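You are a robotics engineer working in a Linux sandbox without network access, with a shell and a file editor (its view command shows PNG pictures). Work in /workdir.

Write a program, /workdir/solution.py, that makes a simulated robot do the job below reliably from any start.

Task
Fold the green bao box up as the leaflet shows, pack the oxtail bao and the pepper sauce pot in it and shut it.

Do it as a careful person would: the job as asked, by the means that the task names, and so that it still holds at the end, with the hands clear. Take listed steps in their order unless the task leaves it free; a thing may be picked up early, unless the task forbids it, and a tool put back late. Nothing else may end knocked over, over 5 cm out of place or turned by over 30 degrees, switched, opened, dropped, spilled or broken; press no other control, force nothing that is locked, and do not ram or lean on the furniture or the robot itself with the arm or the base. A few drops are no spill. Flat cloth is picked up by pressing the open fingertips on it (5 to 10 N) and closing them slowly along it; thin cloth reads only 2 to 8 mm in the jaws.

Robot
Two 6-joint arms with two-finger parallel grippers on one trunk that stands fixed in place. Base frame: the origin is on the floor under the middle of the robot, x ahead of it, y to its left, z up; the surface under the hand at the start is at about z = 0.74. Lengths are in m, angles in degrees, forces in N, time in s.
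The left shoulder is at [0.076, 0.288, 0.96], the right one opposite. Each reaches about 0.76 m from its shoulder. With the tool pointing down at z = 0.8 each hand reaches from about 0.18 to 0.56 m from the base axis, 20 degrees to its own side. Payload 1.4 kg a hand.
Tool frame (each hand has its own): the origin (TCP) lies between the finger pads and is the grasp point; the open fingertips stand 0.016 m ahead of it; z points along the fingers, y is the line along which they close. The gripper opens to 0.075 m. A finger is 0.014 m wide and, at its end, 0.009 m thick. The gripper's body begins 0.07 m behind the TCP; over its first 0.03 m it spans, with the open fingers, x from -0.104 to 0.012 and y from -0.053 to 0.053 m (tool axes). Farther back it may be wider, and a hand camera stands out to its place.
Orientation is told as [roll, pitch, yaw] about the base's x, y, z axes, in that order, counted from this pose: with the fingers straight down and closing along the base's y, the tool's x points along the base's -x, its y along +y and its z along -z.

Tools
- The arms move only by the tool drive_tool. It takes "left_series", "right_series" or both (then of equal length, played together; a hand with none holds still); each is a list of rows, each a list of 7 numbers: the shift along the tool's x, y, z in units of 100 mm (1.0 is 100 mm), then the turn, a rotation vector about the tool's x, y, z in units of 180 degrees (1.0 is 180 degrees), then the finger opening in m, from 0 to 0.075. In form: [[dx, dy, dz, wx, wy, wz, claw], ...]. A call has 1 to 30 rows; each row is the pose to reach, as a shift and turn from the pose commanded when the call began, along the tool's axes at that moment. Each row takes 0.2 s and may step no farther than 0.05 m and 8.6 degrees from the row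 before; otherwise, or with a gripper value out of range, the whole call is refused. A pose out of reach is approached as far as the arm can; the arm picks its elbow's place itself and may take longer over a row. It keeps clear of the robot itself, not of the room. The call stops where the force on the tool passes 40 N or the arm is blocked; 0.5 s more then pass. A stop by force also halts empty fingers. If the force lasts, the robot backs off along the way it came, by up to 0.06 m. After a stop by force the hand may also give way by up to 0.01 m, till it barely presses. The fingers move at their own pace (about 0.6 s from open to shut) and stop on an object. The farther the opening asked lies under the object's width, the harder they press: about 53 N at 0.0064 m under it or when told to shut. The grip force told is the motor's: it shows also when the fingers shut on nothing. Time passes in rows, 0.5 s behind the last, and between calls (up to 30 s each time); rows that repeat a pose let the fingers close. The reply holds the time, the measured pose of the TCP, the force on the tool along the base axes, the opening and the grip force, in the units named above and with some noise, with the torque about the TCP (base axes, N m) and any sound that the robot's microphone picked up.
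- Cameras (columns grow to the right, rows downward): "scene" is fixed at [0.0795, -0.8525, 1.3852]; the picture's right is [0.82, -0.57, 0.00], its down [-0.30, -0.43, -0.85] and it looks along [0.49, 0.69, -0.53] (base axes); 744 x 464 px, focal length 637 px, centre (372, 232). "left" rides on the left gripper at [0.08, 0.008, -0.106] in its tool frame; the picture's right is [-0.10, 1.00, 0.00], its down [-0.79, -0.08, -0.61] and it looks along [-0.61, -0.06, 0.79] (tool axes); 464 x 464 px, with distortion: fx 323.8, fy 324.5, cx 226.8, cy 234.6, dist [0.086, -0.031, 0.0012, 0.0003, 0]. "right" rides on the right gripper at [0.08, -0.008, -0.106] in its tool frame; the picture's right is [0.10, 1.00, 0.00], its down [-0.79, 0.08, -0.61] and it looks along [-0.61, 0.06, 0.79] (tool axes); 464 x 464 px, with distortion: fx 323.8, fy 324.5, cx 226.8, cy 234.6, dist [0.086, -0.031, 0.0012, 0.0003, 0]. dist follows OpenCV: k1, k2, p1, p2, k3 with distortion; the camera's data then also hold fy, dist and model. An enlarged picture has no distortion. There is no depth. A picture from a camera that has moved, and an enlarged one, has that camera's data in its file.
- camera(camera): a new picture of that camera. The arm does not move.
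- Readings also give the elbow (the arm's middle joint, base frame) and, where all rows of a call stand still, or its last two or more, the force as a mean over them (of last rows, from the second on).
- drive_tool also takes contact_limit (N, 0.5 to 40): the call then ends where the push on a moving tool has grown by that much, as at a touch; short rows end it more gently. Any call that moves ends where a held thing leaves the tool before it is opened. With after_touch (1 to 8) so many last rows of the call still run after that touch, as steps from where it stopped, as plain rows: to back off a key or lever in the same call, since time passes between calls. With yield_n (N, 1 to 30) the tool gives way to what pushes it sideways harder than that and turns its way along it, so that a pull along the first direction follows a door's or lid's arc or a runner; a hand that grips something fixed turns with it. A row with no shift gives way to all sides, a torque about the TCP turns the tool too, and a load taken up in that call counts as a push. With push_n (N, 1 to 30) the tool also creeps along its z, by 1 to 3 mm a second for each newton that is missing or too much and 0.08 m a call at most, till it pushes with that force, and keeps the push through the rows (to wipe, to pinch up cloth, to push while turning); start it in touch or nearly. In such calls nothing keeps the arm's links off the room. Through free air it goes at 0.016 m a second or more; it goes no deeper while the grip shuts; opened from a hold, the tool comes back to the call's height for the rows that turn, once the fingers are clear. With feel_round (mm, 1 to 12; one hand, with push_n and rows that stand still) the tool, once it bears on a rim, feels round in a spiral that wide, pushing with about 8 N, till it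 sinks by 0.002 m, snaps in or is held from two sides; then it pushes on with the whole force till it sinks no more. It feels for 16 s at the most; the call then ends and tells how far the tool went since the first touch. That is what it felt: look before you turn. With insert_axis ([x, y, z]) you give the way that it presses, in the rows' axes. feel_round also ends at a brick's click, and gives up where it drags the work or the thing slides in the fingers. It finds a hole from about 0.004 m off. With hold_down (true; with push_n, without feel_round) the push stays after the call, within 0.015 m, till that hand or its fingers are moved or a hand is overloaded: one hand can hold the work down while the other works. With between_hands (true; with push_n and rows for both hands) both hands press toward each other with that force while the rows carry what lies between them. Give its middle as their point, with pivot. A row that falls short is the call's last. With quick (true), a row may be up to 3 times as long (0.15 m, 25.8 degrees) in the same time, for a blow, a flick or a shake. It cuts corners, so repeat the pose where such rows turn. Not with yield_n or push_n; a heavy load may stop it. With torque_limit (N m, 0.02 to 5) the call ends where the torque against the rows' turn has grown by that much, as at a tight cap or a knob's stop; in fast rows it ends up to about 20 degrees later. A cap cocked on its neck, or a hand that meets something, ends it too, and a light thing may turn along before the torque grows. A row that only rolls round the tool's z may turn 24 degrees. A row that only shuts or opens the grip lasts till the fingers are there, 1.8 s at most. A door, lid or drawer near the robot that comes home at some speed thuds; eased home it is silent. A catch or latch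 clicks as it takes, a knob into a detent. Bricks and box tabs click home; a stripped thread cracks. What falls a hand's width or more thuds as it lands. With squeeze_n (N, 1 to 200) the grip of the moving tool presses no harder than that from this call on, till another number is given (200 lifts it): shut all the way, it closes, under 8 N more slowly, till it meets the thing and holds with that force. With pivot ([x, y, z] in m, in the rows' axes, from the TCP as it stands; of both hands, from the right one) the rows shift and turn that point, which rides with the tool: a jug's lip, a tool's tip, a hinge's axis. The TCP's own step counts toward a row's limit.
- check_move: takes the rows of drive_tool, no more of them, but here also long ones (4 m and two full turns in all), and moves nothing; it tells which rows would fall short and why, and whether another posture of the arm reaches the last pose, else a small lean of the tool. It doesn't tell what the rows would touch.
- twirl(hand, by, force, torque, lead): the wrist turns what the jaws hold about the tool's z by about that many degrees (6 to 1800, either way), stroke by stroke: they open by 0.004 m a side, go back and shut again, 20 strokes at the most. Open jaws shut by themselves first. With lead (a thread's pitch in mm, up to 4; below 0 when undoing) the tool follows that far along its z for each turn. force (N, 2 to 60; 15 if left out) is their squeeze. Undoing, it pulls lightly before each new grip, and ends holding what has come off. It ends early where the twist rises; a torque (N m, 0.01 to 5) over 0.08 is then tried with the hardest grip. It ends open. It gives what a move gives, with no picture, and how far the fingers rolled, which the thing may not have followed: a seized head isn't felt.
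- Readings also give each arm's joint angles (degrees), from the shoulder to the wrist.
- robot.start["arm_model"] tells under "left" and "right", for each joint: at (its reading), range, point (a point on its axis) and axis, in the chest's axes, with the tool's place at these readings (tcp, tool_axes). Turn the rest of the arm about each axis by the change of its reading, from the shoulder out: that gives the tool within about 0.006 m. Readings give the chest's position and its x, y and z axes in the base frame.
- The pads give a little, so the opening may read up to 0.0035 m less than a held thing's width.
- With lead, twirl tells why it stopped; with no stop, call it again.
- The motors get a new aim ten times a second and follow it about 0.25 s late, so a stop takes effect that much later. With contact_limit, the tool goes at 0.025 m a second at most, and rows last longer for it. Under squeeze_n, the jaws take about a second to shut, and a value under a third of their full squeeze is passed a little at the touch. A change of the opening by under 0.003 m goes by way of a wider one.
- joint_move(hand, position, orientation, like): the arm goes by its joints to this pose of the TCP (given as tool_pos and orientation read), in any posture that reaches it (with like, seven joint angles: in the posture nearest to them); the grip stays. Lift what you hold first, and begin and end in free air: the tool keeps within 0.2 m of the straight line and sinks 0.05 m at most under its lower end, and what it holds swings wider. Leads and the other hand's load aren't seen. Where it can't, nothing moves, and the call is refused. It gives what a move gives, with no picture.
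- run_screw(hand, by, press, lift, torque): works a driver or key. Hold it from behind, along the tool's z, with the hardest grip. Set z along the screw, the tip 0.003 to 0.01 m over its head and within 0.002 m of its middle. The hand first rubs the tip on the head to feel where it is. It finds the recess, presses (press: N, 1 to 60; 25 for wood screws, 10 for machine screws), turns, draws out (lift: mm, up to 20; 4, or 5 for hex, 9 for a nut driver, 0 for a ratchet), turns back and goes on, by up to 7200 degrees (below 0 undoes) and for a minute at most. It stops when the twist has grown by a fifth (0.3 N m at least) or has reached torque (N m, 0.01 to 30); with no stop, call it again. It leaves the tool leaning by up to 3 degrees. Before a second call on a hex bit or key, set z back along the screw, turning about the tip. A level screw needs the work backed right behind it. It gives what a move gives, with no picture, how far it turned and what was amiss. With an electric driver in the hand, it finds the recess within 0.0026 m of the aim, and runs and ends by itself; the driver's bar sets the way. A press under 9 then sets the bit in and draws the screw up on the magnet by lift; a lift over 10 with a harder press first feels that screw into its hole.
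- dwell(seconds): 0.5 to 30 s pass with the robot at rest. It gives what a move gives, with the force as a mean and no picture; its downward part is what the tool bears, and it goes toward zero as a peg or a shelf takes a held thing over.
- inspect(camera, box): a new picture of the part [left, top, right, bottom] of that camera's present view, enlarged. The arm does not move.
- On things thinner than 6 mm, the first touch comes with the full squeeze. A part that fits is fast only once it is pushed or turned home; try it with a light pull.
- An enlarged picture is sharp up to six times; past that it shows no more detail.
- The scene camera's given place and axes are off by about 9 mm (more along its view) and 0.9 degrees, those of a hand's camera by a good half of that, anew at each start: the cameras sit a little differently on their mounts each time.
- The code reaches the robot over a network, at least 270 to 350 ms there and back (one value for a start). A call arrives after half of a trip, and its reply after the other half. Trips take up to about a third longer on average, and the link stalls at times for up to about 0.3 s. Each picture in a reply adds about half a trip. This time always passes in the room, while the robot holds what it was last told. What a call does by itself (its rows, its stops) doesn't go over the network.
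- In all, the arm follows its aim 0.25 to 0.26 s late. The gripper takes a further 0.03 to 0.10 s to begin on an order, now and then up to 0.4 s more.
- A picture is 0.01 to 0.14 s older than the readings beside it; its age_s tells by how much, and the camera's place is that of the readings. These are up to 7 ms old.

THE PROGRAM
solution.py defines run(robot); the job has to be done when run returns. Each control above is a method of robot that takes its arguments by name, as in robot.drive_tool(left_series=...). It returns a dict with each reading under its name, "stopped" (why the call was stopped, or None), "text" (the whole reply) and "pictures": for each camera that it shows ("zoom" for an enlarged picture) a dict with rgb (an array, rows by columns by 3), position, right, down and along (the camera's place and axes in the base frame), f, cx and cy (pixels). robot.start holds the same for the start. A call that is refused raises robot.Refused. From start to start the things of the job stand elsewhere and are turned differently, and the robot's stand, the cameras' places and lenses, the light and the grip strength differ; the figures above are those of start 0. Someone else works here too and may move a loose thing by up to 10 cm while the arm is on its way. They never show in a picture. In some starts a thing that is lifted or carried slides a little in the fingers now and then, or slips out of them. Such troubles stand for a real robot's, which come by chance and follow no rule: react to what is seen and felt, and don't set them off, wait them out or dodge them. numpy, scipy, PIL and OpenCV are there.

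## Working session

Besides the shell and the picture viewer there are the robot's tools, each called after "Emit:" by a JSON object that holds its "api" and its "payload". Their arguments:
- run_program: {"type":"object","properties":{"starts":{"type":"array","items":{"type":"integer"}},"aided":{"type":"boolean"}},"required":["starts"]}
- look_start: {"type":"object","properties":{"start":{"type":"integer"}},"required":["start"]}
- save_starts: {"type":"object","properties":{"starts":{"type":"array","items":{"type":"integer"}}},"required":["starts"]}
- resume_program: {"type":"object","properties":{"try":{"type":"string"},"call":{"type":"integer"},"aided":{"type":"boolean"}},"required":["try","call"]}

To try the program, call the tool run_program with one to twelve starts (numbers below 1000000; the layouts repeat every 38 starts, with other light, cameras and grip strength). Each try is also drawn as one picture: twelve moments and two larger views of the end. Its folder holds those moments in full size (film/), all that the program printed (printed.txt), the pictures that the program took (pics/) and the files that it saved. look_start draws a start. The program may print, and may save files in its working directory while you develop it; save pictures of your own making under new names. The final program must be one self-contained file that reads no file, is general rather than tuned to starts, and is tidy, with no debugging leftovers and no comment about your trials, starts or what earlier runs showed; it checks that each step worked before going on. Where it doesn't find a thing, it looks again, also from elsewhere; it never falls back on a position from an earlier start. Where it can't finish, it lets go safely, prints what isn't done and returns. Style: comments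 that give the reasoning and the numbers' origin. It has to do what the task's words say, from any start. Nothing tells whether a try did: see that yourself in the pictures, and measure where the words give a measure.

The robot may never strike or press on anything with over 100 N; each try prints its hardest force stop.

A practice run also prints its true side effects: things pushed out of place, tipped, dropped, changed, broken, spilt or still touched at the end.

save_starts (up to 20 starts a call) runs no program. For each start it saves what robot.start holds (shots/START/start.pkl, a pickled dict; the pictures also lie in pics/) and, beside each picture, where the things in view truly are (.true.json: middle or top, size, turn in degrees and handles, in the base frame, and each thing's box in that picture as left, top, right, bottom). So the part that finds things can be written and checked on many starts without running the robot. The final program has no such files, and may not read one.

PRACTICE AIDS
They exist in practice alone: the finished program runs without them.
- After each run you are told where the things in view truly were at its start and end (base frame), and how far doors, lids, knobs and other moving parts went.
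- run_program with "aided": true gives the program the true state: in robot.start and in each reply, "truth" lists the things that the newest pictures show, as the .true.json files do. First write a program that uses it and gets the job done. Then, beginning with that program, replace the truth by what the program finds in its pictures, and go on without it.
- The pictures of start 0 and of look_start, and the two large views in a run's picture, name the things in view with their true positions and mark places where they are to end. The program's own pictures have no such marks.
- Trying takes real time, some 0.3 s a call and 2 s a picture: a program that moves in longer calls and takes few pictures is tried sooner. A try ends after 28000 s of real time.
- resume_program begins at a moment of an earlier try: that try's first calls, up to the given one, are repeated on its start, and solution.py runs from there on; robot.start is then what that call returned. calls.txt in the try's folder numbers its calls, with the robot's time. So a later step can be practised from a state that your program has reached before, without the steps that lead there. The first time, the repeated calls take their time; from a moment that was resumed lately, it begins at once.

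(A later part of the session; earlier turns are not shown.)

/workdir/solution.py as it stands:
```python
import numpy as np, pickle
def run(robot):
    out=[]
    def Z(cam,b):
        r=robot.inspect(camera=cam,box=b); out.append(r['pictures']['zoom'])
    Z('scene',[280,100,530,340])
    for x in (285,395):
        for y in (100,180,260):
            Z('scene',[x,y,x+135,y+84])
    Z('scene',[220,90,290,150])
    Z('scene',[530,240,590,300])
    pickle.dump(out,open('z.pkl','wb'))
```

View /workdir/v/rect0.png

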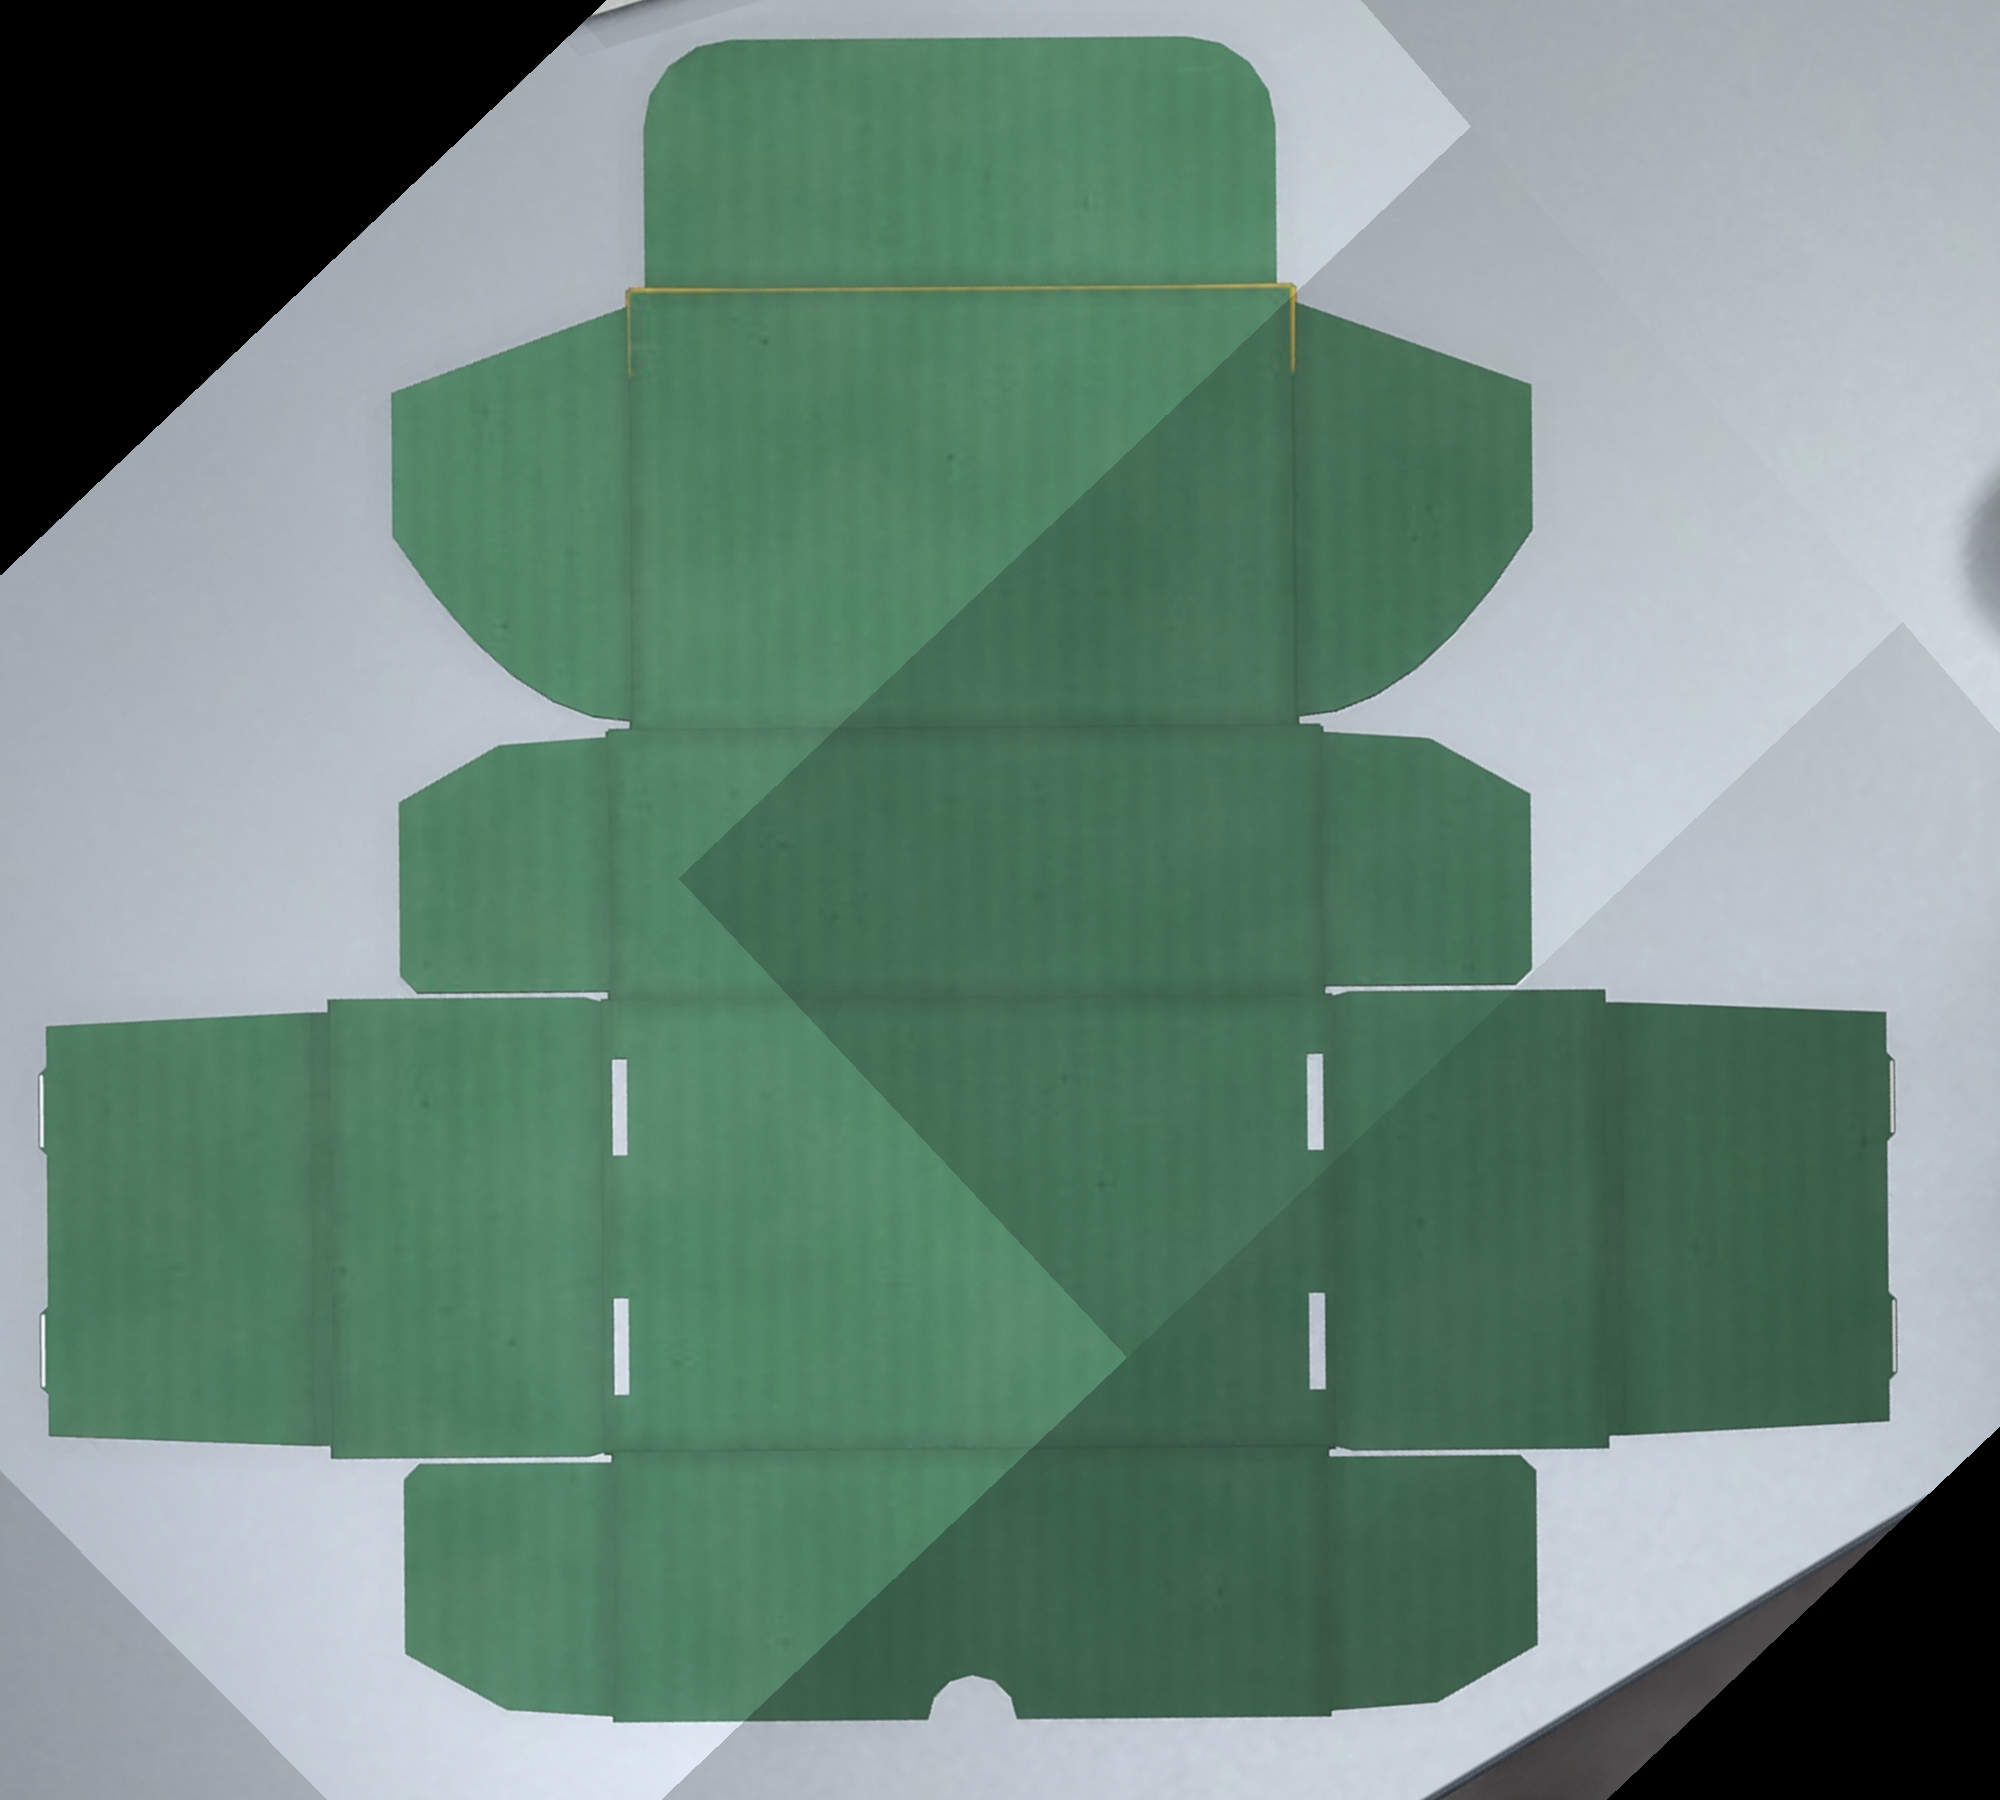

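```bash
mkdir -p /workdir/src; cd /workdir/src; cat > base.py <<'EOF'
import numpy as np
import cv2
from scipy.spatial.transform import Rotation

TABLE = 0.74
DOWN = np.diag([-1.0, 1.0, -1.0])


def rot(vec):
    """Rotation matrix of a rotation vector in radians."""
    return cv2.Rodrigues(np.asarray(vec, float).reshape(3, 1))[0]


def rotvec(R):
    return Rotation.from_matrix(R).as_rotvec()


def rx(deg):
    return rot([np.radians(deg), 0, 0])


def ry(deg):
    return rot([0, np.radians(deg), 0])


def rz(deg):
    return rot([0, 0, np.radians(deg)])


def pose(R=None, p=(0, 0, 0)):
    T = np.eye(4)
    if R is not None:
        T[:3, :3] = R
    T[:3, 3] = p
    return T


def inv(T):
    return pose(T[:3, :3].T, -T[:3, :3].T @ T[:3, 3])


def apply(T, P):
    return np.asarray(P, float) @ T[:3, :3].T + T[:3, 3]


def about(point, vec):
    """The motion that turns by a rotation vector about an axis through a point."""
    R = rot(vec)
    return pose(R, np.asarray(point) - R @ point)


def blend(A, B, s):
    R = rot(s * rotvec(B[:3, :3] @ A[:3, :3].T)) @ A[:3, :3]
    return pose(R, (1 - s) * A[:3, 3] + s * B[:3, 3])


def gap(A, B):
    """Distance (m) and angle (degrees) between two poses."""
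    return (np.linalg.norm(A[:3, 3] - B[:3, 3]),
            np.degrees(np.linalg.norm(rotvec(A[:3, :3] @ B[:3, :3].T))))


def unit(v):
    v = np.asarray(v, float)
    return v / np.linalg.norm(v)


def read_pose(reply, side):
    R = Rotation.from_euler("xyz", reply[side + "_orientation"], degrees=True).as_matrix()
    return pose(R @ DOWN, reply[side + "_tool_pos"])


class Chain:
    """Forward and inverse kinematics of one arm, from robot.start["arm_model"]."""

    def __init__(self, start, side):
        m = start["arm_model"][side]
        self.used = [i for i, (lo, hi) in enumerate(m["range"]) if hi > lo]
        chest = pose(np.array(start["chest axes"], float).T, start["chest position"])
        self.zero = np.radians(m["at"])[self.used]
        self.limits = np.radians(m["range"])[self.used]
        self.points = apply(chest, np.array(m["point"])[self.used])
        self.axes = np.array([unit(chest[:3, :3] @ m["axis"][i]) for i in self.used])
        R = Rotation.from_matrix(np.array(m["tool_axes"], float).T).as_matrix()
        self.tool = chest @ pose(R, m["tcp"])

    def forward(self, q):
        """The tool's pose, and each joint's point and axis, at joint angles q."""
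        T = np.eye(4)
        points, axes = [], []
        for p, a, d in zip(self.points, self.axes, q - self.zero):
            points.append(apply(T, p))
            axes.append(T[:3, :3] @ a)
            T = T @ about(p, a * d)
        return T @ self.tool, np.array(points), np.array(axes)

    def jacobian(self, q):
        T, points, axes = self.forward(q)
        return T, np.vstack([np.cross(axes, T[:3, 3] - points).T, axes.T])

    def inverse(self, target, q):
        q = np.array(q, float)
        for _ in range(40):
            T, J = self.jacobian(q)
            e = np.r_[target[:3, 3] - T[:3, 3], rotvec(target[:3, :3] @ T[:3, :3].T)]
            if np.abs(e).max() < 2e-5:
                break
            step = np.linalg.solve(J.T @ J + 1e-5 * np.eye(6), J.T @ e)
            q += step * min(1.0, 0.4 / np.abs(step).max())
        return q
EOF
cat > dev.py <<'EOF'
import pickle, time
_LOG = open('log.txt', 'w')
def L(*a):
    print(*[np.round(x, 4).tolist() if isinstance(x, np.ndarray) else x for x in a], file=_LOG, flush=True)
class Rig0:
    def __init__(self, robot):
        self.robot = robot; self.last = robot.start
        self.cmd = {s: read_pose(robot.start, s) for s in ('left', 'right')}
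        self.grip = {s: min(0.075, robot.start[s + '_grip_width']) for s in ('left', 'right')}
    def go(self, left=None, right=None, grip={}, step=0.03, turn=8.0, hold=0, **kw):
        paths = {s: ([p] if isinstance(p, np.ndarray) else p) for s, p in (('left', left), ('right', right)) if p is not None}
        self.grip.update(grip)
        rows = {s: [] for s in paths}; cur = dict(self.cmd)
        for k in range(max(map(len, paths.values()))):
            nxt = {s: p[min(k, len(p) - 1)] for s, p in paths.items()}
            n = max(max(int(np.ceil(max(gap(cur[s], nxt[s])[0] / step, gap(cur[s], nxt[s])[1] / turn) - 1e-6)), 1) for s in paths)
            for s in paths:
                rows[s] += [blend(cur[s], nxt[s], (i + 1) / n) for i in range(n)]; cur[s] = nxt[s]
        for s in paths: rows[s] += [rows[s][-1]] * hold
        for i in range(0, len(rows[s]), 30):
            a = {}
            for s in paths:
                a[s + '_series'] = []
                for T in rows[s][i:i + 30]:
                    D = inv(self.cmd[s]) @ T
                    a[s + '_series'].append([*map(float, D[:3, 3] * 10), *map(float, rotvec(D[:3, :3]) / np.pi), float(self.grip[s])])
            r = self.last = self.robot.drive_tool(**a, **kw)
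            for s in paths: self.cmd[s] = read_pose(r, s) if r['stopped'] else rows[s][i:i + 30][-1]
            if r['stopped']:
                L('STOPPED', r['stopped']); break
        return r
def truth(r):
    return {t['name'].replace('green bao box', '').strip(): t for t in r.get('truth', [])}
def angles(r):
    return {''.join(w[0] for w in n.split()): t['now'] for n, t in sorted(truth(r).items()) if 'now' in t and abs(t['now']) > 0.5}
EOF
cat > ../build.py <<'EOF'
import sys
src=''.join(open(f'/workdir/src/{n}.py').read()+'\n\n' for n in sys.argv[1:])
open('/workdir/solution.py','w').write(src.rstrip()+'\n')
compile(src,'solution.py','exec')
EOF
cat > e_cal.py <<'EOF'
def run(robot):
    rig = Rig0(robot); rng = np.random.default_rng(1)
    th = truth(robot.start); c = np.array(th['']['centre'])
    data = []
    for side, sg in (('left', 1), ('right', -1)):
        other = 'right' if side == 'left' else 'left'
        rig.go(**{other: pose(DOWN, [0.3, -sg * 0.45, 0.98])}, step=0.045)
        ch = Chain(robot.start, side); q = ch.zero; n = 0
        while n < 28:
            R = rz(rng.uniform(-90, 60) * sg) @ ry(rng.uniform(-35, 25)) @ rx(rng.uniform(-25, 25)) @ DOWN
            h = rng.uniform(0.1, 0.2)
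            look = R @ np.array([-0.45, 0, 0.89]); 
            aim = c + [rng.uniform(-0.05, 0.12), rng.uniform(-0.06, 0.12) * sg, 0]
            cam = aim + look / look[2] * (h + 0.1)
            T = pose(R, cam - R @ [0.08, 0, -0.106])
            q1 = ch.inverse(T, ch.zero)
            if gap(ch.forward(q1)[0], T)[0] > 1e-3 or (q1 < ch.limits[:, 0] + 0.1).any() or (q1 > ch.limits[:, 1] - 0.1).any() or T[2, 3] < 0.83: continue
            n += 1
            r = rig.go(**{side: T}, step=0.045, hold=2)
            p = robot.camera(camera=side)['pictures'][side]
            data.append(dict(side=side, r={k: v for k, v in r.items() if k not in ('text',)}, pic=p, cmd=T))
            L(side, gap(read_pose(r, side), T), r[side + '_force'], r[side + '_joint angles'])
    pickle.dump(dict(data=data, start=robot.start), open('cal.pkl', 'wb'))
EOF
python3 ../build.py base dev e_cal
```

```text
(no output)
```

Emit:
{"api": "run_program", "payload": {"starts": [13,4], "aided": true}}

```text
start 13: the program ran to its end; ended at 201 s after 114 calls; force stops 0; side effects: none; picture: runs/006_start13/film.png
truly, at the start (base frame, m): green bao box middle [0.428, -0.012, 0.741], turned -121.0 degrees; oxtail bao middle [0.597, 0.315, 0.761], turned 38.0 degrees; green bao box inside top [0.431, -0.014, 0.742], turned -121.0 degrees; pepper sauce pot middle [0.429, -0.342, 0.756], turned -51.0 degrees; green bao box right inner wall middle [0.328, -0.181, 0.741], turned to 0.0 degrees (shut 90.0, open 0.0); green bao box right wall top middle [0.346, -0.15, 0.741], turned to 0.0 degrees (shut 90.0, open 0.0); green bao box right outer wall middle [0.364, -0.119, 0.741], turned to -0.0 degrees (shut 90.0, open 0.0); green bao box right back ear middle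 [0.446, -0.154, 0.741], turned to 0.0 degrees (shut 90.0, open 0.0)
truly, at the end (base frame, m): green bao box middle [0.428, -0.012, 0.741], turned -121.0 degrees; oxtail bao middle [0.597, 0.315, 0.761], turned 38.0 degrees; green bao box inside top [0.431, -0.014, 0.742], turned -121.0 degrees; pepper sauce pot middle [0.429, -0.342, 0.756], turned -51.0 degrees; green bao box right inner wall middle [0.328, -0.181, 0.741], turned to 0.0 degrees (shut 90.0, open 0.0); green bao box right wall top middle [0.346, -0.15, 0.741], turned to 0.0 degrees (shut 90.0, open 0.0); green bao box right outer wall middle [0.364, -0.119, 0.741], turned to -0.0 degrees (shut 90.0, open 0.0); green bao box right front ear middle [0.295, -0.065, 0.741], turned to -0.0 degrees (shut 90.0, open 0.0); green bao box right back ear middle [0.446, -0.154, 0.741], turned to 0.0 degrees (shut 90.0, open 0.0); green bao box right lid wing middle [0.527, -0.196, 0.741], turned to 0.0 degrees (shut 90.0, open 0.0); green bao box front wall middle [0.351, 0.033, 0.741], turned to 0.0 degrees (shut 90.0, open 0.0); green bao box back wall middle [0.505, -0.058, 0.741], turned to -0.0 degrees (shut 90.0, open 0.0); green bao box left front ear middle [0.41, 0.13, 0.741], turned to -0.0 degrees (shut 90.0, open 0.0); green bao box lid middle [0.581, -0.103, 0.741], turned to -0.0 degrees (shut 90.0, open 0.0); green bao box left inner wall middle [0.527, 0.156, 0.741], turned to 0.0 degrees (shut 90.0, open 0.0)
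truly, parts that move: green bao box right inner wall turns from 90 (shut) to 0 (open) degrees: 0 at the start, 0 to 0 on the way, 0 at the end; green bao box right wall top turns from 90 (shut) to 0 (open) degrees: 0 at the start, 0 to 0 on the way, 0 at the end; green bao box right outer wall turns from 90 (shut) to 0 (open) degrees: -0 at the start, -0 to -0 on the way, -0 at the end; green bao box right back ear turns from 90 (shut) to 0 (open) degrees: 0 at the start, 0 to 0 on the way, 0 at the end; green bao box right lid wing turns from 90 (shut) to 0 (open) degrees: 0 at the start, 0 to 0 on the way, 0 at the end; green bao box left front ear turns from 90 (shut) to 0 (open) degrees: -0 at the start, -0 to -0 on the way, -0 at the end; green bao box front wall turns from 90 (shut) to 0 (open) degrees: 0 at the start, 0 to 0 on the way, 0 at the end; green bao box left outer wall turns from 90 (shut) to 0 (open) degrees: -0 at the start, -0 to -0 on the way, -0 at the end

start 4: the program ran to its end; ended at 194 s after 114 calls; force stops 0; side effects: none; picture: runs/006_start4/film.png
truly, at the start (base frame, m): green bao box middle [0.426, -0.018, 0.741], turned -96.0 degrees; oxtail bao middle [0.406, 0.343, 0.761], turned -74.0 degrees; green bao box inside top [0.43, -0.019, 0.742], turned -96.0 degrees; pepper sauce pot middle [0.55, -0.415, 0.756], turned -19.0 degrees; square allspice jar middle [0.595, -0.77, 0.79], turned -82.0 degrees; green bao box right inner wall middle [0.404, -0.212, 0.741], turned to 0.0 degrees (shut 90.0, open 0.0); green bao box left inner wall middle [0.447, 0.176, 0.741], turned to 0.0 degrees (shut 90.0, open 0.0); green bao box right wall top middle [0.408, -0.177, 0.741], turned to 0.0 degrees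 (shut 90.0, open 0.0); green bao box left wall top middle [0.444, 0.141, 0.741], turned to 0.0 degrees (shut 90.0, open 0.0)
truly, at the end (base frame, m): green bao box middle [0.426, -0.018, 0.741], turned -96.0 degrees; oxtail bao middle [0.406, 0.343, 0.761], turned -74.0 degrees; green bao box inside top [0.43, -0.019, 0.742], turned -96.0 degrees; pepper sauce pot middle [0.55, -0.415, 0.756], turned -19.0 degrees; green bao box right front ear middle [0.326, -0.121, 0.741], turned to -0.0 degrees (shut 90.0, open 0.0); green bao box right inner wall middle [0.404, -0.212, 0.741], turned to 0.0 degrees (shut 90.0, open 0.0); green bao box right wall top middle [0.408, -0.177, 0.741], turned to 0.0 degrees (shut 90.0, open 0.0); green bao box right outer wall middle [0.412, -0.142, 0.741], turned to -0.0 degrees (shut 90.0, open 0.0); green bao box front wall middle [0.337, -0.008, 0.741], turned to 0.0 degrees (shut 90.0, open 0.0); green bao box right back ear middle [0.5, -0.14, 0.741], turned to 0.0 degrees (shut 90.0, open 0.0); green bao box left inner wall middle [0.447, 0.176, 0.741], turned to 0.0 degrees (shut 90.0, open 0.0); green bao box left wall top middle [0.444, 0.141, 0.741], turned to 0.0 degrees (shut 90.0, open 0.0); green bao box left front ear middle [0.351, 0.104, 0.741], turned to -0.0 degrees (shut 90.0, open 0.0); green bao box back wall middle [0.515, -0.028, 0.741], turned to -0.0 degrees (shut 90.0, open 0.0); green bao box right lid wing middle [0.591, -0.145, 0.741], turned to 0.0 degrees (shut 90.0, open 0.0); green bao box left outer wall middle [0.44, 0.106, 0.741], turned to -0.0 degrees (shut 90.0, open 0.0)
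truly, parts that move: green bao box right inner wall turns from 90 (shut) to 0 (open) degrees: 0 at the start, 0 to 0 on the way, 0 at the end; green bao box left inner wall turns from 90 (shut) to 0 (open) degrees: 0 at the start, 0 to 0 on the way, 0 at the end; green bao box right wall top turns from 90 (shut) to 0 (open) degrees: 0 at the start, 0 to 0 on the way, 0 at the end; green bao box left wall top turns from 90 (shut) to 0 (open) degrees: 0 at the start, 0 to 0 on the way, 0 at the end; green bao box right outer wall turns from 90 (shut) to 0 (open) degrees: -0 at the start, -0 to -0 on the way, -0 at the end; green bao box right front ear turns from 90 (shut) to 0 (open) degrees: -0 at the start, -0 to -0 on the way, -0 at the end; green bao box right back ear turns from 90 (shut) to 0 (open) degrees: 0 at the start, 0 to 0 on the way, 0 at the end; green bao box left front ear turns from 90 (shut) to 0 (open) degrees: -0 at the start, -0 to -0 on the way, -0 at the end
```

```bash
cd /workdir; cut -c1-150 runs/006_start13/log.txt | sed 's/np.float64//g' | awk 'NR%5==0'; python3 -c "
import pickle, numpy as np
from PIL import Image
d=pickle.load(open('runs/006_start13/cal.pkl','rb'))['data']
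W=Image.new('RGB',(464*4,464*2))
for k in range(8): W.paste(Image.fromarray(d[k*7]['pic']['rgb']),(464*(k%4),464*(k//4)))
W.save('v/a.png')
"
```

```text
left ((0.0024129187784012913), (0.2114881464468337)) [1.2, -1.5, -0.4] [56.6, 34.9, 0.0, 72.5, 76.3, 115.3, 59.3]
left ((0.0016243415245269207), (0.5582033762137638)) [-3.4, 1.7, -1.1] [30.7, 56.1, 0.0, 49.7, 76.3, 100.6, 75.0]
left ((0.0018578287297151281), (0.3855781081731897)) [0.6, 0.6, 0.0] [40.1, 18.7, 0.0, 104.5, 37.0, 81.2, 54.2]
left ((0.0005930099782131498), (0.321349236995628)) [-1.1, 0.1, 0.0] [15.5, 22.5, 0.0, 92.8, 49.2, 74.5, -52.6]
left ((0.0028475013884534353), (0.4384359735890963)) [-3.5, 1.3, -2.4] [29.0, 44.2, 0.0, 51.1, 81.2, 76.6, -41.4]
right ((0.0032584255145713973), (0.5347815273663481)) [-0.1, -0.4, -0.6] [37.0, 23.5, 0.0, 107.0, 33.2, 97.5, 89.8]
right ((0.00961617324664206), (2.9475913649168968)) [0.2, -0.7, -1.0] [87.1, -12.6, 0.0, 119.4, 65.0, 119.1, 100.3]
right ((0.02024570995567218), (2.2867797621321606)) [1.5, 0.1, 0.2] [15.4, 13.5, 0.0, 108.4, 51.0, 78.6, -45.6]
right ((0.014460691384136424), (2.383118252708895)) [3.3, 2.3, -0.1] [33.5, 32.4, 0.0, 88.9, 49.2, 84.4, -19.2]
right ((0.02184038058591727), (2.5098171309690556)) [-0.3, 0.0, -0.7] [-7.0, 9.9, 0.0, 105.9, 57.5, 64.5, -92.7]
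right ((0.020098884933342616), (2.922674765392671)) [2.3, 0.8, -0.6] [17.4, 58.3, 0.0, 48.3, 72.5, 68.3, 67.2]
```

View /workdir/v/a.png

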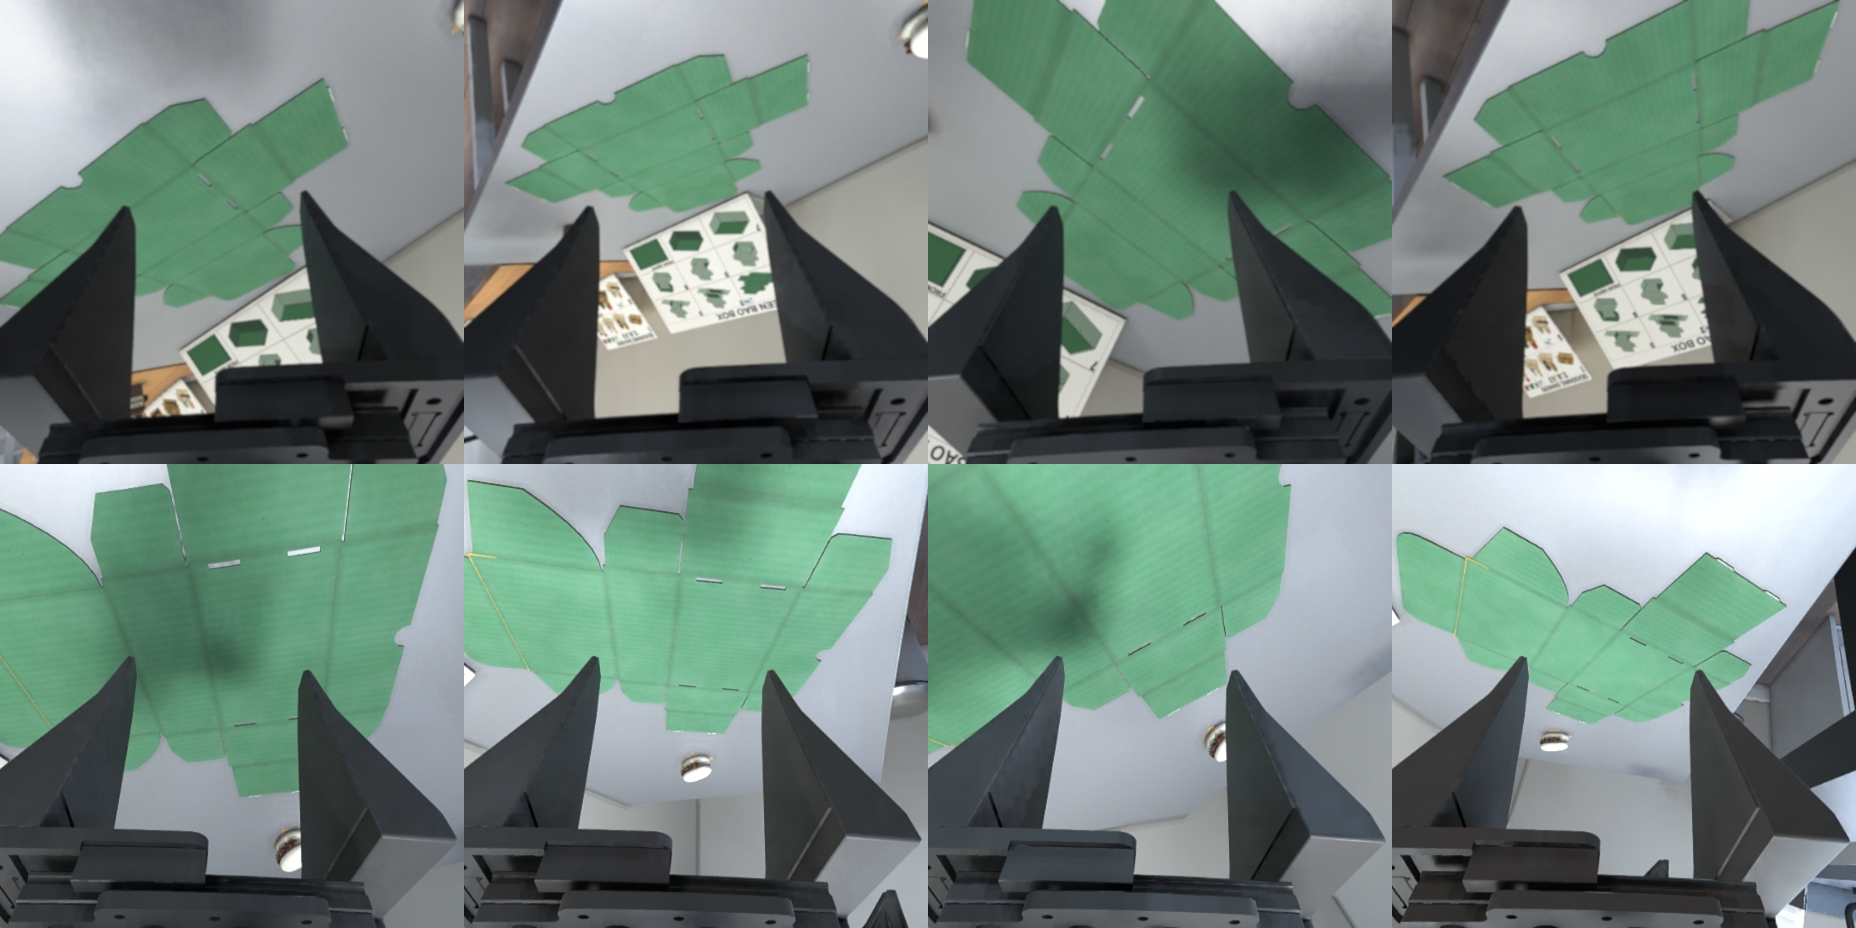

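```bash
cd /workdir/src; cat > model.py <<'EOF'
# The blank, in mm, in the box's frame: origin in the middle of the floor, x toward the lid,
# y to the left, z up from the card's mid-plane. Measured on a rectified picture of the blank.
CARD = 0.0016


def blank_panels():
    """name -> (parent, a point of the crease, the axis that folds it up, outline)."""
    def whole(half):
        return half + [(x, -y) for x, y in reversed(half)]

    notch = [(-111.3, 0.1), (-112.8, 5.5), (-116.8, 9.5), (-122.3, 11)]
    panels = {
        "floor": (None, (0, 0), (0, 1), whole([(-56, 90.7), (56, 90.7)])),
        "front": ("floor", (-56, 0), (0, 1), whole(notch + [(-122.3, 88.6), (-56, 88.6)])),
        "back": ("floor", (56, 0), (0, -1), whole([(56, 88.6), (122.9, 88.6)])),
        "lid": ("back", (122.9, 0), (0, -1), whole([(122.9, 82.5), (232.4, 82.5)])),
        "tuck": ("lid", (232.4, 0), (0, -1), whole(
            [(232.4, 78.2), (271.8, 78.2), (280.2, 76.6), (287.3, 71.8), (292.1, 64.7), (293.8, 56.3)])),
    }
    ear = [(58.5, 88.6), (58.5, 136), (62.5, 139.8), (105.3, 139.8), (119.3, 115), (121, 88.6)]
    wing = [(125, 82.5), (126.2, 91.5), (129.8, 101.5), (136.2, 111.3), (145.2, 121), (156.8, 130.9),
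            (170.5, 140.8), (206.3, 140.8), (227.5, 82.5)]
    for side, s in (("left", 1), ("right", -1)):
        for name, parent, y, outline in (
                ("front ear", "front", 88.6, [(-x, y) for x, y in ear]),
                ("back ear", "back", 88.6, ear),
                ("outer", "floor", 90.7, [(-56.6, 90.7), (-56.6, 157.7), (56.6, 157.7), (56.6, 90.7)]),
                ("top", side + " outer", 157.7, [(-53.5, 157.7), (-53.4, 162.5), (53.4, 162.5), (53.5, 157.7)]),
                ("inner", side + " top", 162.5, [(-53.4, 162.5), (-50.6, 227.4), (50.6, 227.4), (53.4, 162.5)]),
                ("wing", "lid", 82.5, wing)):
            panels[side + " " + name] = (parent, (0, s * y), (s, 0), [(x, s * y) for x, y in outline])
    return {n: (parent, np.r_[p, 0] / 1000, np.r_[a, 0.0], np.array(o, float) / 1000)
            for n, (parent, p, a, o) in panels.items()}


PANELS = blank_panels()
NAMES = list(PANELS)


def panel_frames(folds):
    """Where each panel's flat coordinates go, in the box's frame, at these crease angles."""
    frames = {}
    for name, (parent, point, axis, _) in PANELS.items():
        frames[name] = np.eye(4) if parent is None else (
            frames[parent] @ about(point, axis * np.radians(folds.get(name, 0.0))))
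    return frames


def inside(outline, P):
    """Which of the points P lie within a polygon."""
    a, b = outline[:, None], np.roll(outline, -1, 0)[:, None]
    dy = np.where(b[..., 1] == a[..., 1], 1e-12, b[..., 1] - a[..., 1])
    crossing = a[..., 0] + (P[:, 1] - a[..., 1]) / dy * (b[..., 0] - a[..., 0])
    return (((a[..., 1] > P[:, 1]) != (b[..., 1] > P[:, 1])) & (P[:, 0] < crossing)).sum(0) % 2 == 1


def rim_samples(step=0.004):
    """Points along all panel edges: panel number, point and outward normal, flat."""
    index, points, normals = [], [], []
    for i, name in enumerate(NAMES):
        outline = PANELS[name][3]
        turn = np.sign(cv2.contourArea(outline.astype(np.float32), True))
        for a, b in zip(outline, np.roll(outline, -1, 0)):
            length = np.linalg.norm(b - a)
            n = int(round(length / step))
            for k in range(n):
                index.append(i)
                points.append(np.r_[a + (b - a) * (k + 0.5) / n, 0])
                normals.append(np.array([b[1] - a[1], a[0] - b[0], 0]) * turn / length)
    return np.array(index), np.array(points), np.array(normals)


RIM_PANEL, RIM_POINT, RIM_NORMAL = rim_samples()


def first_hit(frames, eye, P):
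    """Along the rays from eye through P: share of the way to the first panel, and its number."""
    nearest, which = np.full(len(P), np.inf), np.full(len(P), -1)
    for i, name in enumerate(NAMES):
        back = inv(frames[name])
        e, Q = apply(back, eye), apply(back, P)
        t = e[2] / np.where(np.abs(e[2] - Q[:, 2]) < 1e-9, 1e-9, e[2] - Q[:, 2])
        hit = (t > 0) & (t < nearest) & inside(PANELS[name][3], (e + t[:, None] * (Q - e))[:, :2])
        nearest[hit], which[hit] = t[hit], i
    return nearest, which


class View:
    """A picture with its camera's data. Pixel centres lie at whole numbers."""

    def __init__(self, picture):
        self.rgb = np.ascontiguousarray(picture["rgb"])
        R = Rotation.from_matrix(np.array([picture[k] for k in ("right", "down", "along")]).T)
        self.told = pose(R.as_matrix(), picture["position"])
        self.f = np.array([picture["f"], picture.get("fy", picture["f"])])
        self.centre = np.array([picture["cx"], picture["cy"]]) - 0.5
        self.dist = np.array(picture.get("dist", np.zeros(5)), float)
        image = self.rgb.astype(np.float32)
        self.light = image.mean(2)
        self.green = image[..., 1] - 0.5 * (image[..., 0] + image[..., 2])
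        self.blocked = np.zeros(self.light.shape, np.float32)

    def pixels(self, P):
        """Pixels of points in the camera's axes."""
        z = np.maximum(P[..., 2], 1e-3)
        x, y = np.clip(P[..., 0] / z, -1.2, 1.2), np.clip(P[..., 1] / z, -1.2, 1.2)
        k1, k2, p1, p2, k3 = self.dist
        r2 = x * x + y * y
        k = 1 + r2 * (k1 + r2 * (k2 + r2 * k3))
        return np.stack([x * k + 2 * p1 * x * y + p2 * (r2 + 2 * x * x),
                         y * k + p1 * (r2 + 2 * y * y) + 2 * p2 * x * y], -1) * self.f + self.centre

    def rays(self, uv):
        """Directions, in the camera's axes and with z = 1, that these pixels look along."""
        uv = np.asarray(uv, float)
        P = np.concatenate([(uv - self.centre) / self.f, np.ones(uv.shape[:-1] + (1,))], -1)
        for _ in range(6 if self.dist.any() else 0):
            P[..., :2] += (uv - self.pixels(P)) / self.f
        return P

    def sample(self, image, uv, outside=np.nan):
        uv = uv.astype(np.float32)
        return cv2.remap(image, uv[..., 0], uv[..., 1], cv2.INTER_LINEAR,
                         borderMode=cv2.BORDER_CONSTANT, borderValue=outside)
EOF
cat > ../fitcal.py <<'EOF'
import sys,pickle
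exec(open('/workdir/src/base.py').read()); exec(open('/workdir/src/model.py').read())
from scipy.optimize import least_squares
FR=panel_frames({})
out=~np.array(first_hit(FR,np.array([0,0,1.]),RIM_POINT+RIM_NORMAL*0.004)[1]>=0)
P0=RIM_POINT[out]+[0,0,CARD/2]; N0=RIM_NORMAL[out]; T0=np.cross([0,0,1],N0)
def fit(v,C,reaches=(45,25,12,6,3,3)):
    # C camera in the box frame
    C0=C.copy(); x=np.zeros(6)
    dark=((v.light<90)&(v.green<0.12*v.light+4)).astype(np.uint8)
    dark=cv2.morphologyEx(dark,cv2.MORPH_OPEN,np.ones((3,3)))
    v.blocked=cv2.dilate(dark,np.ones((7,7))).astype(np.float32)
    cam=lambda x: C0@pose(rot(x[3:]),x[:3])
    for reach in reaches:
        W=inv(cam(x)); uv=v.pixels(apply(W,P0)); t=v.pixels(apply(W,P0+T0*1e-3))-uv; o=v.pixels(apply(W,P0+N0*1e-3))-uv
        n=np.c_[t[:,1],-t[:,0]]; n/=np.linalg.norm(n,axis=1)[:,None]+1e-9; n*=np.sign((n*o).sum(1))[:,None]
        s=np.arange(-reach-2,reach+2.01,0.5)
        line=uv[:,None]+n[:,None]*s[None,:,None]
        g=v.sample(v.green,line); b=v.sample(v.blocked,line,1.0)
        d=g[:,:-4]-g[:,4:]; d[np.isnan(d)|(b[:,2:-2]>0)]=0; s=s[2:-2]
        k=np.argmax(d*(1-0.4*(s/reach)**2),1); k=np.clip(k,2,len(s)-3); i=np.arange(len(k))
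        w=np.maximum(d[i[:,None],k[:,None]+np.arange(-2,3)]-0.6*d[i,k][:,None],0)+1e-9
        off=(w*s[k[:,None]+np.arange(-2,3)]).sum(1)/w.sum(1)
        ok=d[i,k]>8
        tgt=(uv*n).sum(1)+off
        f=lambda x: np.r_[((v.pixels(apply(inv(cam(x)),P0[ok]))*n[ok]).sum(1)-tgt[ok]), x[:3]/0.01*reach*0.2, x[3:]/0.06*reach*0.2]
        r=least_squares(f,x,loss='cauchy',f_scale=max(0.5,reach/6),x_scale=[.01]*3+[.05]*3); x=r.x
    res=r.fun[:-6]
    cov=np.linalg.inv(r.jac.T@r.jac)
    return cam(x),ok,res,cov,n
if __name__=='__main__':
  for run in sys.argv[1:]:
    D=pickle.load(open(f'runs/{run}/cal.pkl','rb'))
    th={t['name']:t for t in D['start']['truth']}
    b=th['green bao box']; 
    d=np.array(th['green bao box left inner wall']['handles'][0])-th['green bao box right inner wall']['handles'][0]
    B=pose(rz(np.degrees(np.arctan2(d[1],d[0]))-90),b['centre'][:2]+[0.7408])
    acc=[[] for _ in P0]
    for k,e in enumerate(D['data']):
        v=View(e['pic']); C,ok,res,cov,n=fit(v,inv(B)@v.told)
        e['true']=B@C; e['told']=v.told; e['n']=(np.abs(res)<1).sum(); e['cov']=cov; del e['pic']['rgb']
        E=inv(v.told)@B@C
        for j,rr in zip(np.where(ok)[0],res): acc[j].append(rr)
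        if k%3==0: print(e['side'],ok.sum(),(np.abs(res)<1).sum(),np.round(np.median(np.abs(res)),2),np.round(E[:3,3]*1000,1),np.round(np.degrees(rotvec(E[:3,:3])),1),np.round(np.sqrt(np.diag(cov))[:3]*1000,1))
    D['B']=B; D['start'].pop('pictures')
    pickle.dump(D,open(f'runs/{run}/fit.pkl','wb'))
EOF
cd ..; time python3 fitcal.py 006_start13 006_start4
```

```text
Traceback (most recent call last):
  File "/workdir/fitcal.py", line 36, in <module>
    d=np.array(th['green bao box left inner wall']['handles'][0])-th['green bao box right inner wall']['handles'][0]
               ~~^^^^^^^^^^^^^^^^^^^^^^^^^^^^^^^^^
KeyError: 'green bao box left inner wall'

real	0m1.075s
user	0m0.769s
sys	0m0.360s
```

```bash
cd /workdir; python3 - <<'EOF'
s=open('fitcal.py').read()
s=s.replace("""    d=np.array(th['green bao box left inner wall']['handles'][0])-th['green bao box right inner wall']['handles'][0]
""","""    d=np.array(b['centre'])-th['green bao box right inner wall']['handles'][0]
""")
open('fitcal.py','w').write(s)
EOF
time python3 fitcal.py 006_start13 006_start4
```

```text
left 352 345 0.07 [5.5 1.5 0.7] [-0.7  0.1  2.5] [0.6 0.5 0.4]
left 226 217 0.1 [5.5 2.4 2.8] [0.  0.3 2.7] [0.4 0.3 0.2]
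left 409 402 0.07 [5.9 1.7 0.8] [-0.8  0.   2.8] [0.9 0.9 0.5]
left 139 138 0.06 [ 6.3 -4.  -1.1] [-0.8 -1.4  0.8] [1.4 1.  0.5]
left 325 321 0.07 [ 4.8 -4.2 -0.6] [-0.9 -1.   0.9] [0.7 0.6 0.3]
left 217 214 0.06 [ 8.2 -4.4 -1.7] [-0.4 -1.7  0.5] [0.8 1.  0.6]
left 348 346 0.06 [ 6.1 -5.8 -0.6] [-1.1 -1.5  1.2] [0.6 0.7 0.3]
left 403 400 0.07 [ 3.1 -0.4  1.4] [-1.1 -0.3  1.9] [0.8 0.5 0.3]
left 306 303 0.06 [6.1 0.8 2.7] [-0.2  0.2  2.8] [0.7 0.6 0.2]
left 113 113 0.06 [ 9.6 -1.2  1.1] [-1.2 -1.3  1.8] [1.1 1.5 0.7]
right 356 353 0.07 [ 6.4 -3.7 -0.6] [-0.8 -1.1  1.6] [0.7 0.6 0.2]
right 239 238 0.08 [ 6.7 -2.  -1.2] [-1.3 -1.1  1.3] [0.5 0.3 0.2]
right 177 176 0.06 [ 6.1 -3.1 -1.3] [-0.7 -0.7  1.6] [1.8 1.  0.5]
right 326 322 0.07 [ 7.4 -1.8 -1.5] [-1.  -1.   1.5] [0.4 0.3 0.2]
right 148 144 0.06 [ 5.1 -1.7 -2.3] [-0.6 -0.8  1.5] [1.8 1.6 0.6]
right 199 196 0.05 [ 6.1 -3.5 -2.2] [-0.7 -0.8  1.7] [1.9 0.7 0.6]
right 198 196 0.06 [ 7.  -1.6 -0. ] [-0.9 -0.8  2. ] [0.7 0.6 0.2]
right 237 233 0.06 [ 6.8 -3.  -2.8] [-0.7 -1.   1.6] [1.3 0.8 0.4]
right 142 141 0.1 [ 6.3 -2.9 -1.5] [-1.  -1.   1.5] [1.3 0.7 0.3]
left 308 303 0.08 [7.5 3.  0.1] [ 2.5 -2.3  1.2] [0.5 0.5 0.3]
left 189 186 0.08 [ 8.8  3.6 -1.3] [ 1.9 -2.6  0.8] [0.4 0.3 0.3]
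left 383 379 0.07 [5.5 0.6 1.8] [ 2.3 -2.3  1. ] [0.7 0.9 0.5]
left 111 107 0.08 [2.1 2.9 1.6] [0.7 0.4 3.8] [1.  2.  0.4]
left 351 349 0.08 [8.8 0.7 7. ] [0.9 0.1 4.5] [0.6 0.4 0.2]
left 189 188 0.06 [3.2 1.6 8.4] [-0.7  0.4  3.9] [0.9 1.4 0.6]
left 334 332 0.07 [6.2 2.8 6.3] [0.7 0.9 4. ] [0.8 0.5 0.3]
left 381 375 0.07 [11.9  0.7  0.5] [ 2.8 -1.2  3.2] [0.6 0.7 0.3]
left 232 223 0.08 [ 8.3  3.5 -2.6] [ 2.6 -1.8  0.7] [0.6 0.6 0.2]
left 159 159 0.09 [2.9 8.1 0. ] [2.2 0.5 2.2] [0.6 0.6 0.3]
right 383 383 0.09 [-2.4 -5.3  7.1] [ 0.4 -0.3 -0.2] [0.7 0.5 0.2]
right 269 268 0.08 [-2.  -4.   3.5] [-0.1  0.4  0.8] [0.4 0.3 0.2]
right 154 154 0.07 [-3.3 -7.2  3. ] [0.6 0.6 0.9] [0.9 0.8 0.4]
right 346 342 0.07 [-0.5 -5.3  3.2] [-0.   0.6  0.9] [0.4 0.4 0.3]
right 174 174 0.07 [-2.3 -3.2  2.3] [0.5 0.2 0.8] [1.3 1.8 0.4]
right 221 219 0.07 [-1.8 -8.5  3.1] [0.5 0.8 0.8] [0.6 0.6 0.3]
right 150 150 0.07 [ 0.7 -0.8  8.1] [ 0.2 -0.3  0.4] [1.1 1.6 0.3]
right 223 221 0.07 [-1.1 -7.7  2.2] [0.5 0.5 0.9] [0.7 0.7 0.5]
right 168 168 0.08 [ 0.2 -2.2  4.8] [ 0.1 -0.4  0.3] [0.9 0.9 0.4]
real	0m10.134s
user	0m9.718s
sys	0m0.593s
```

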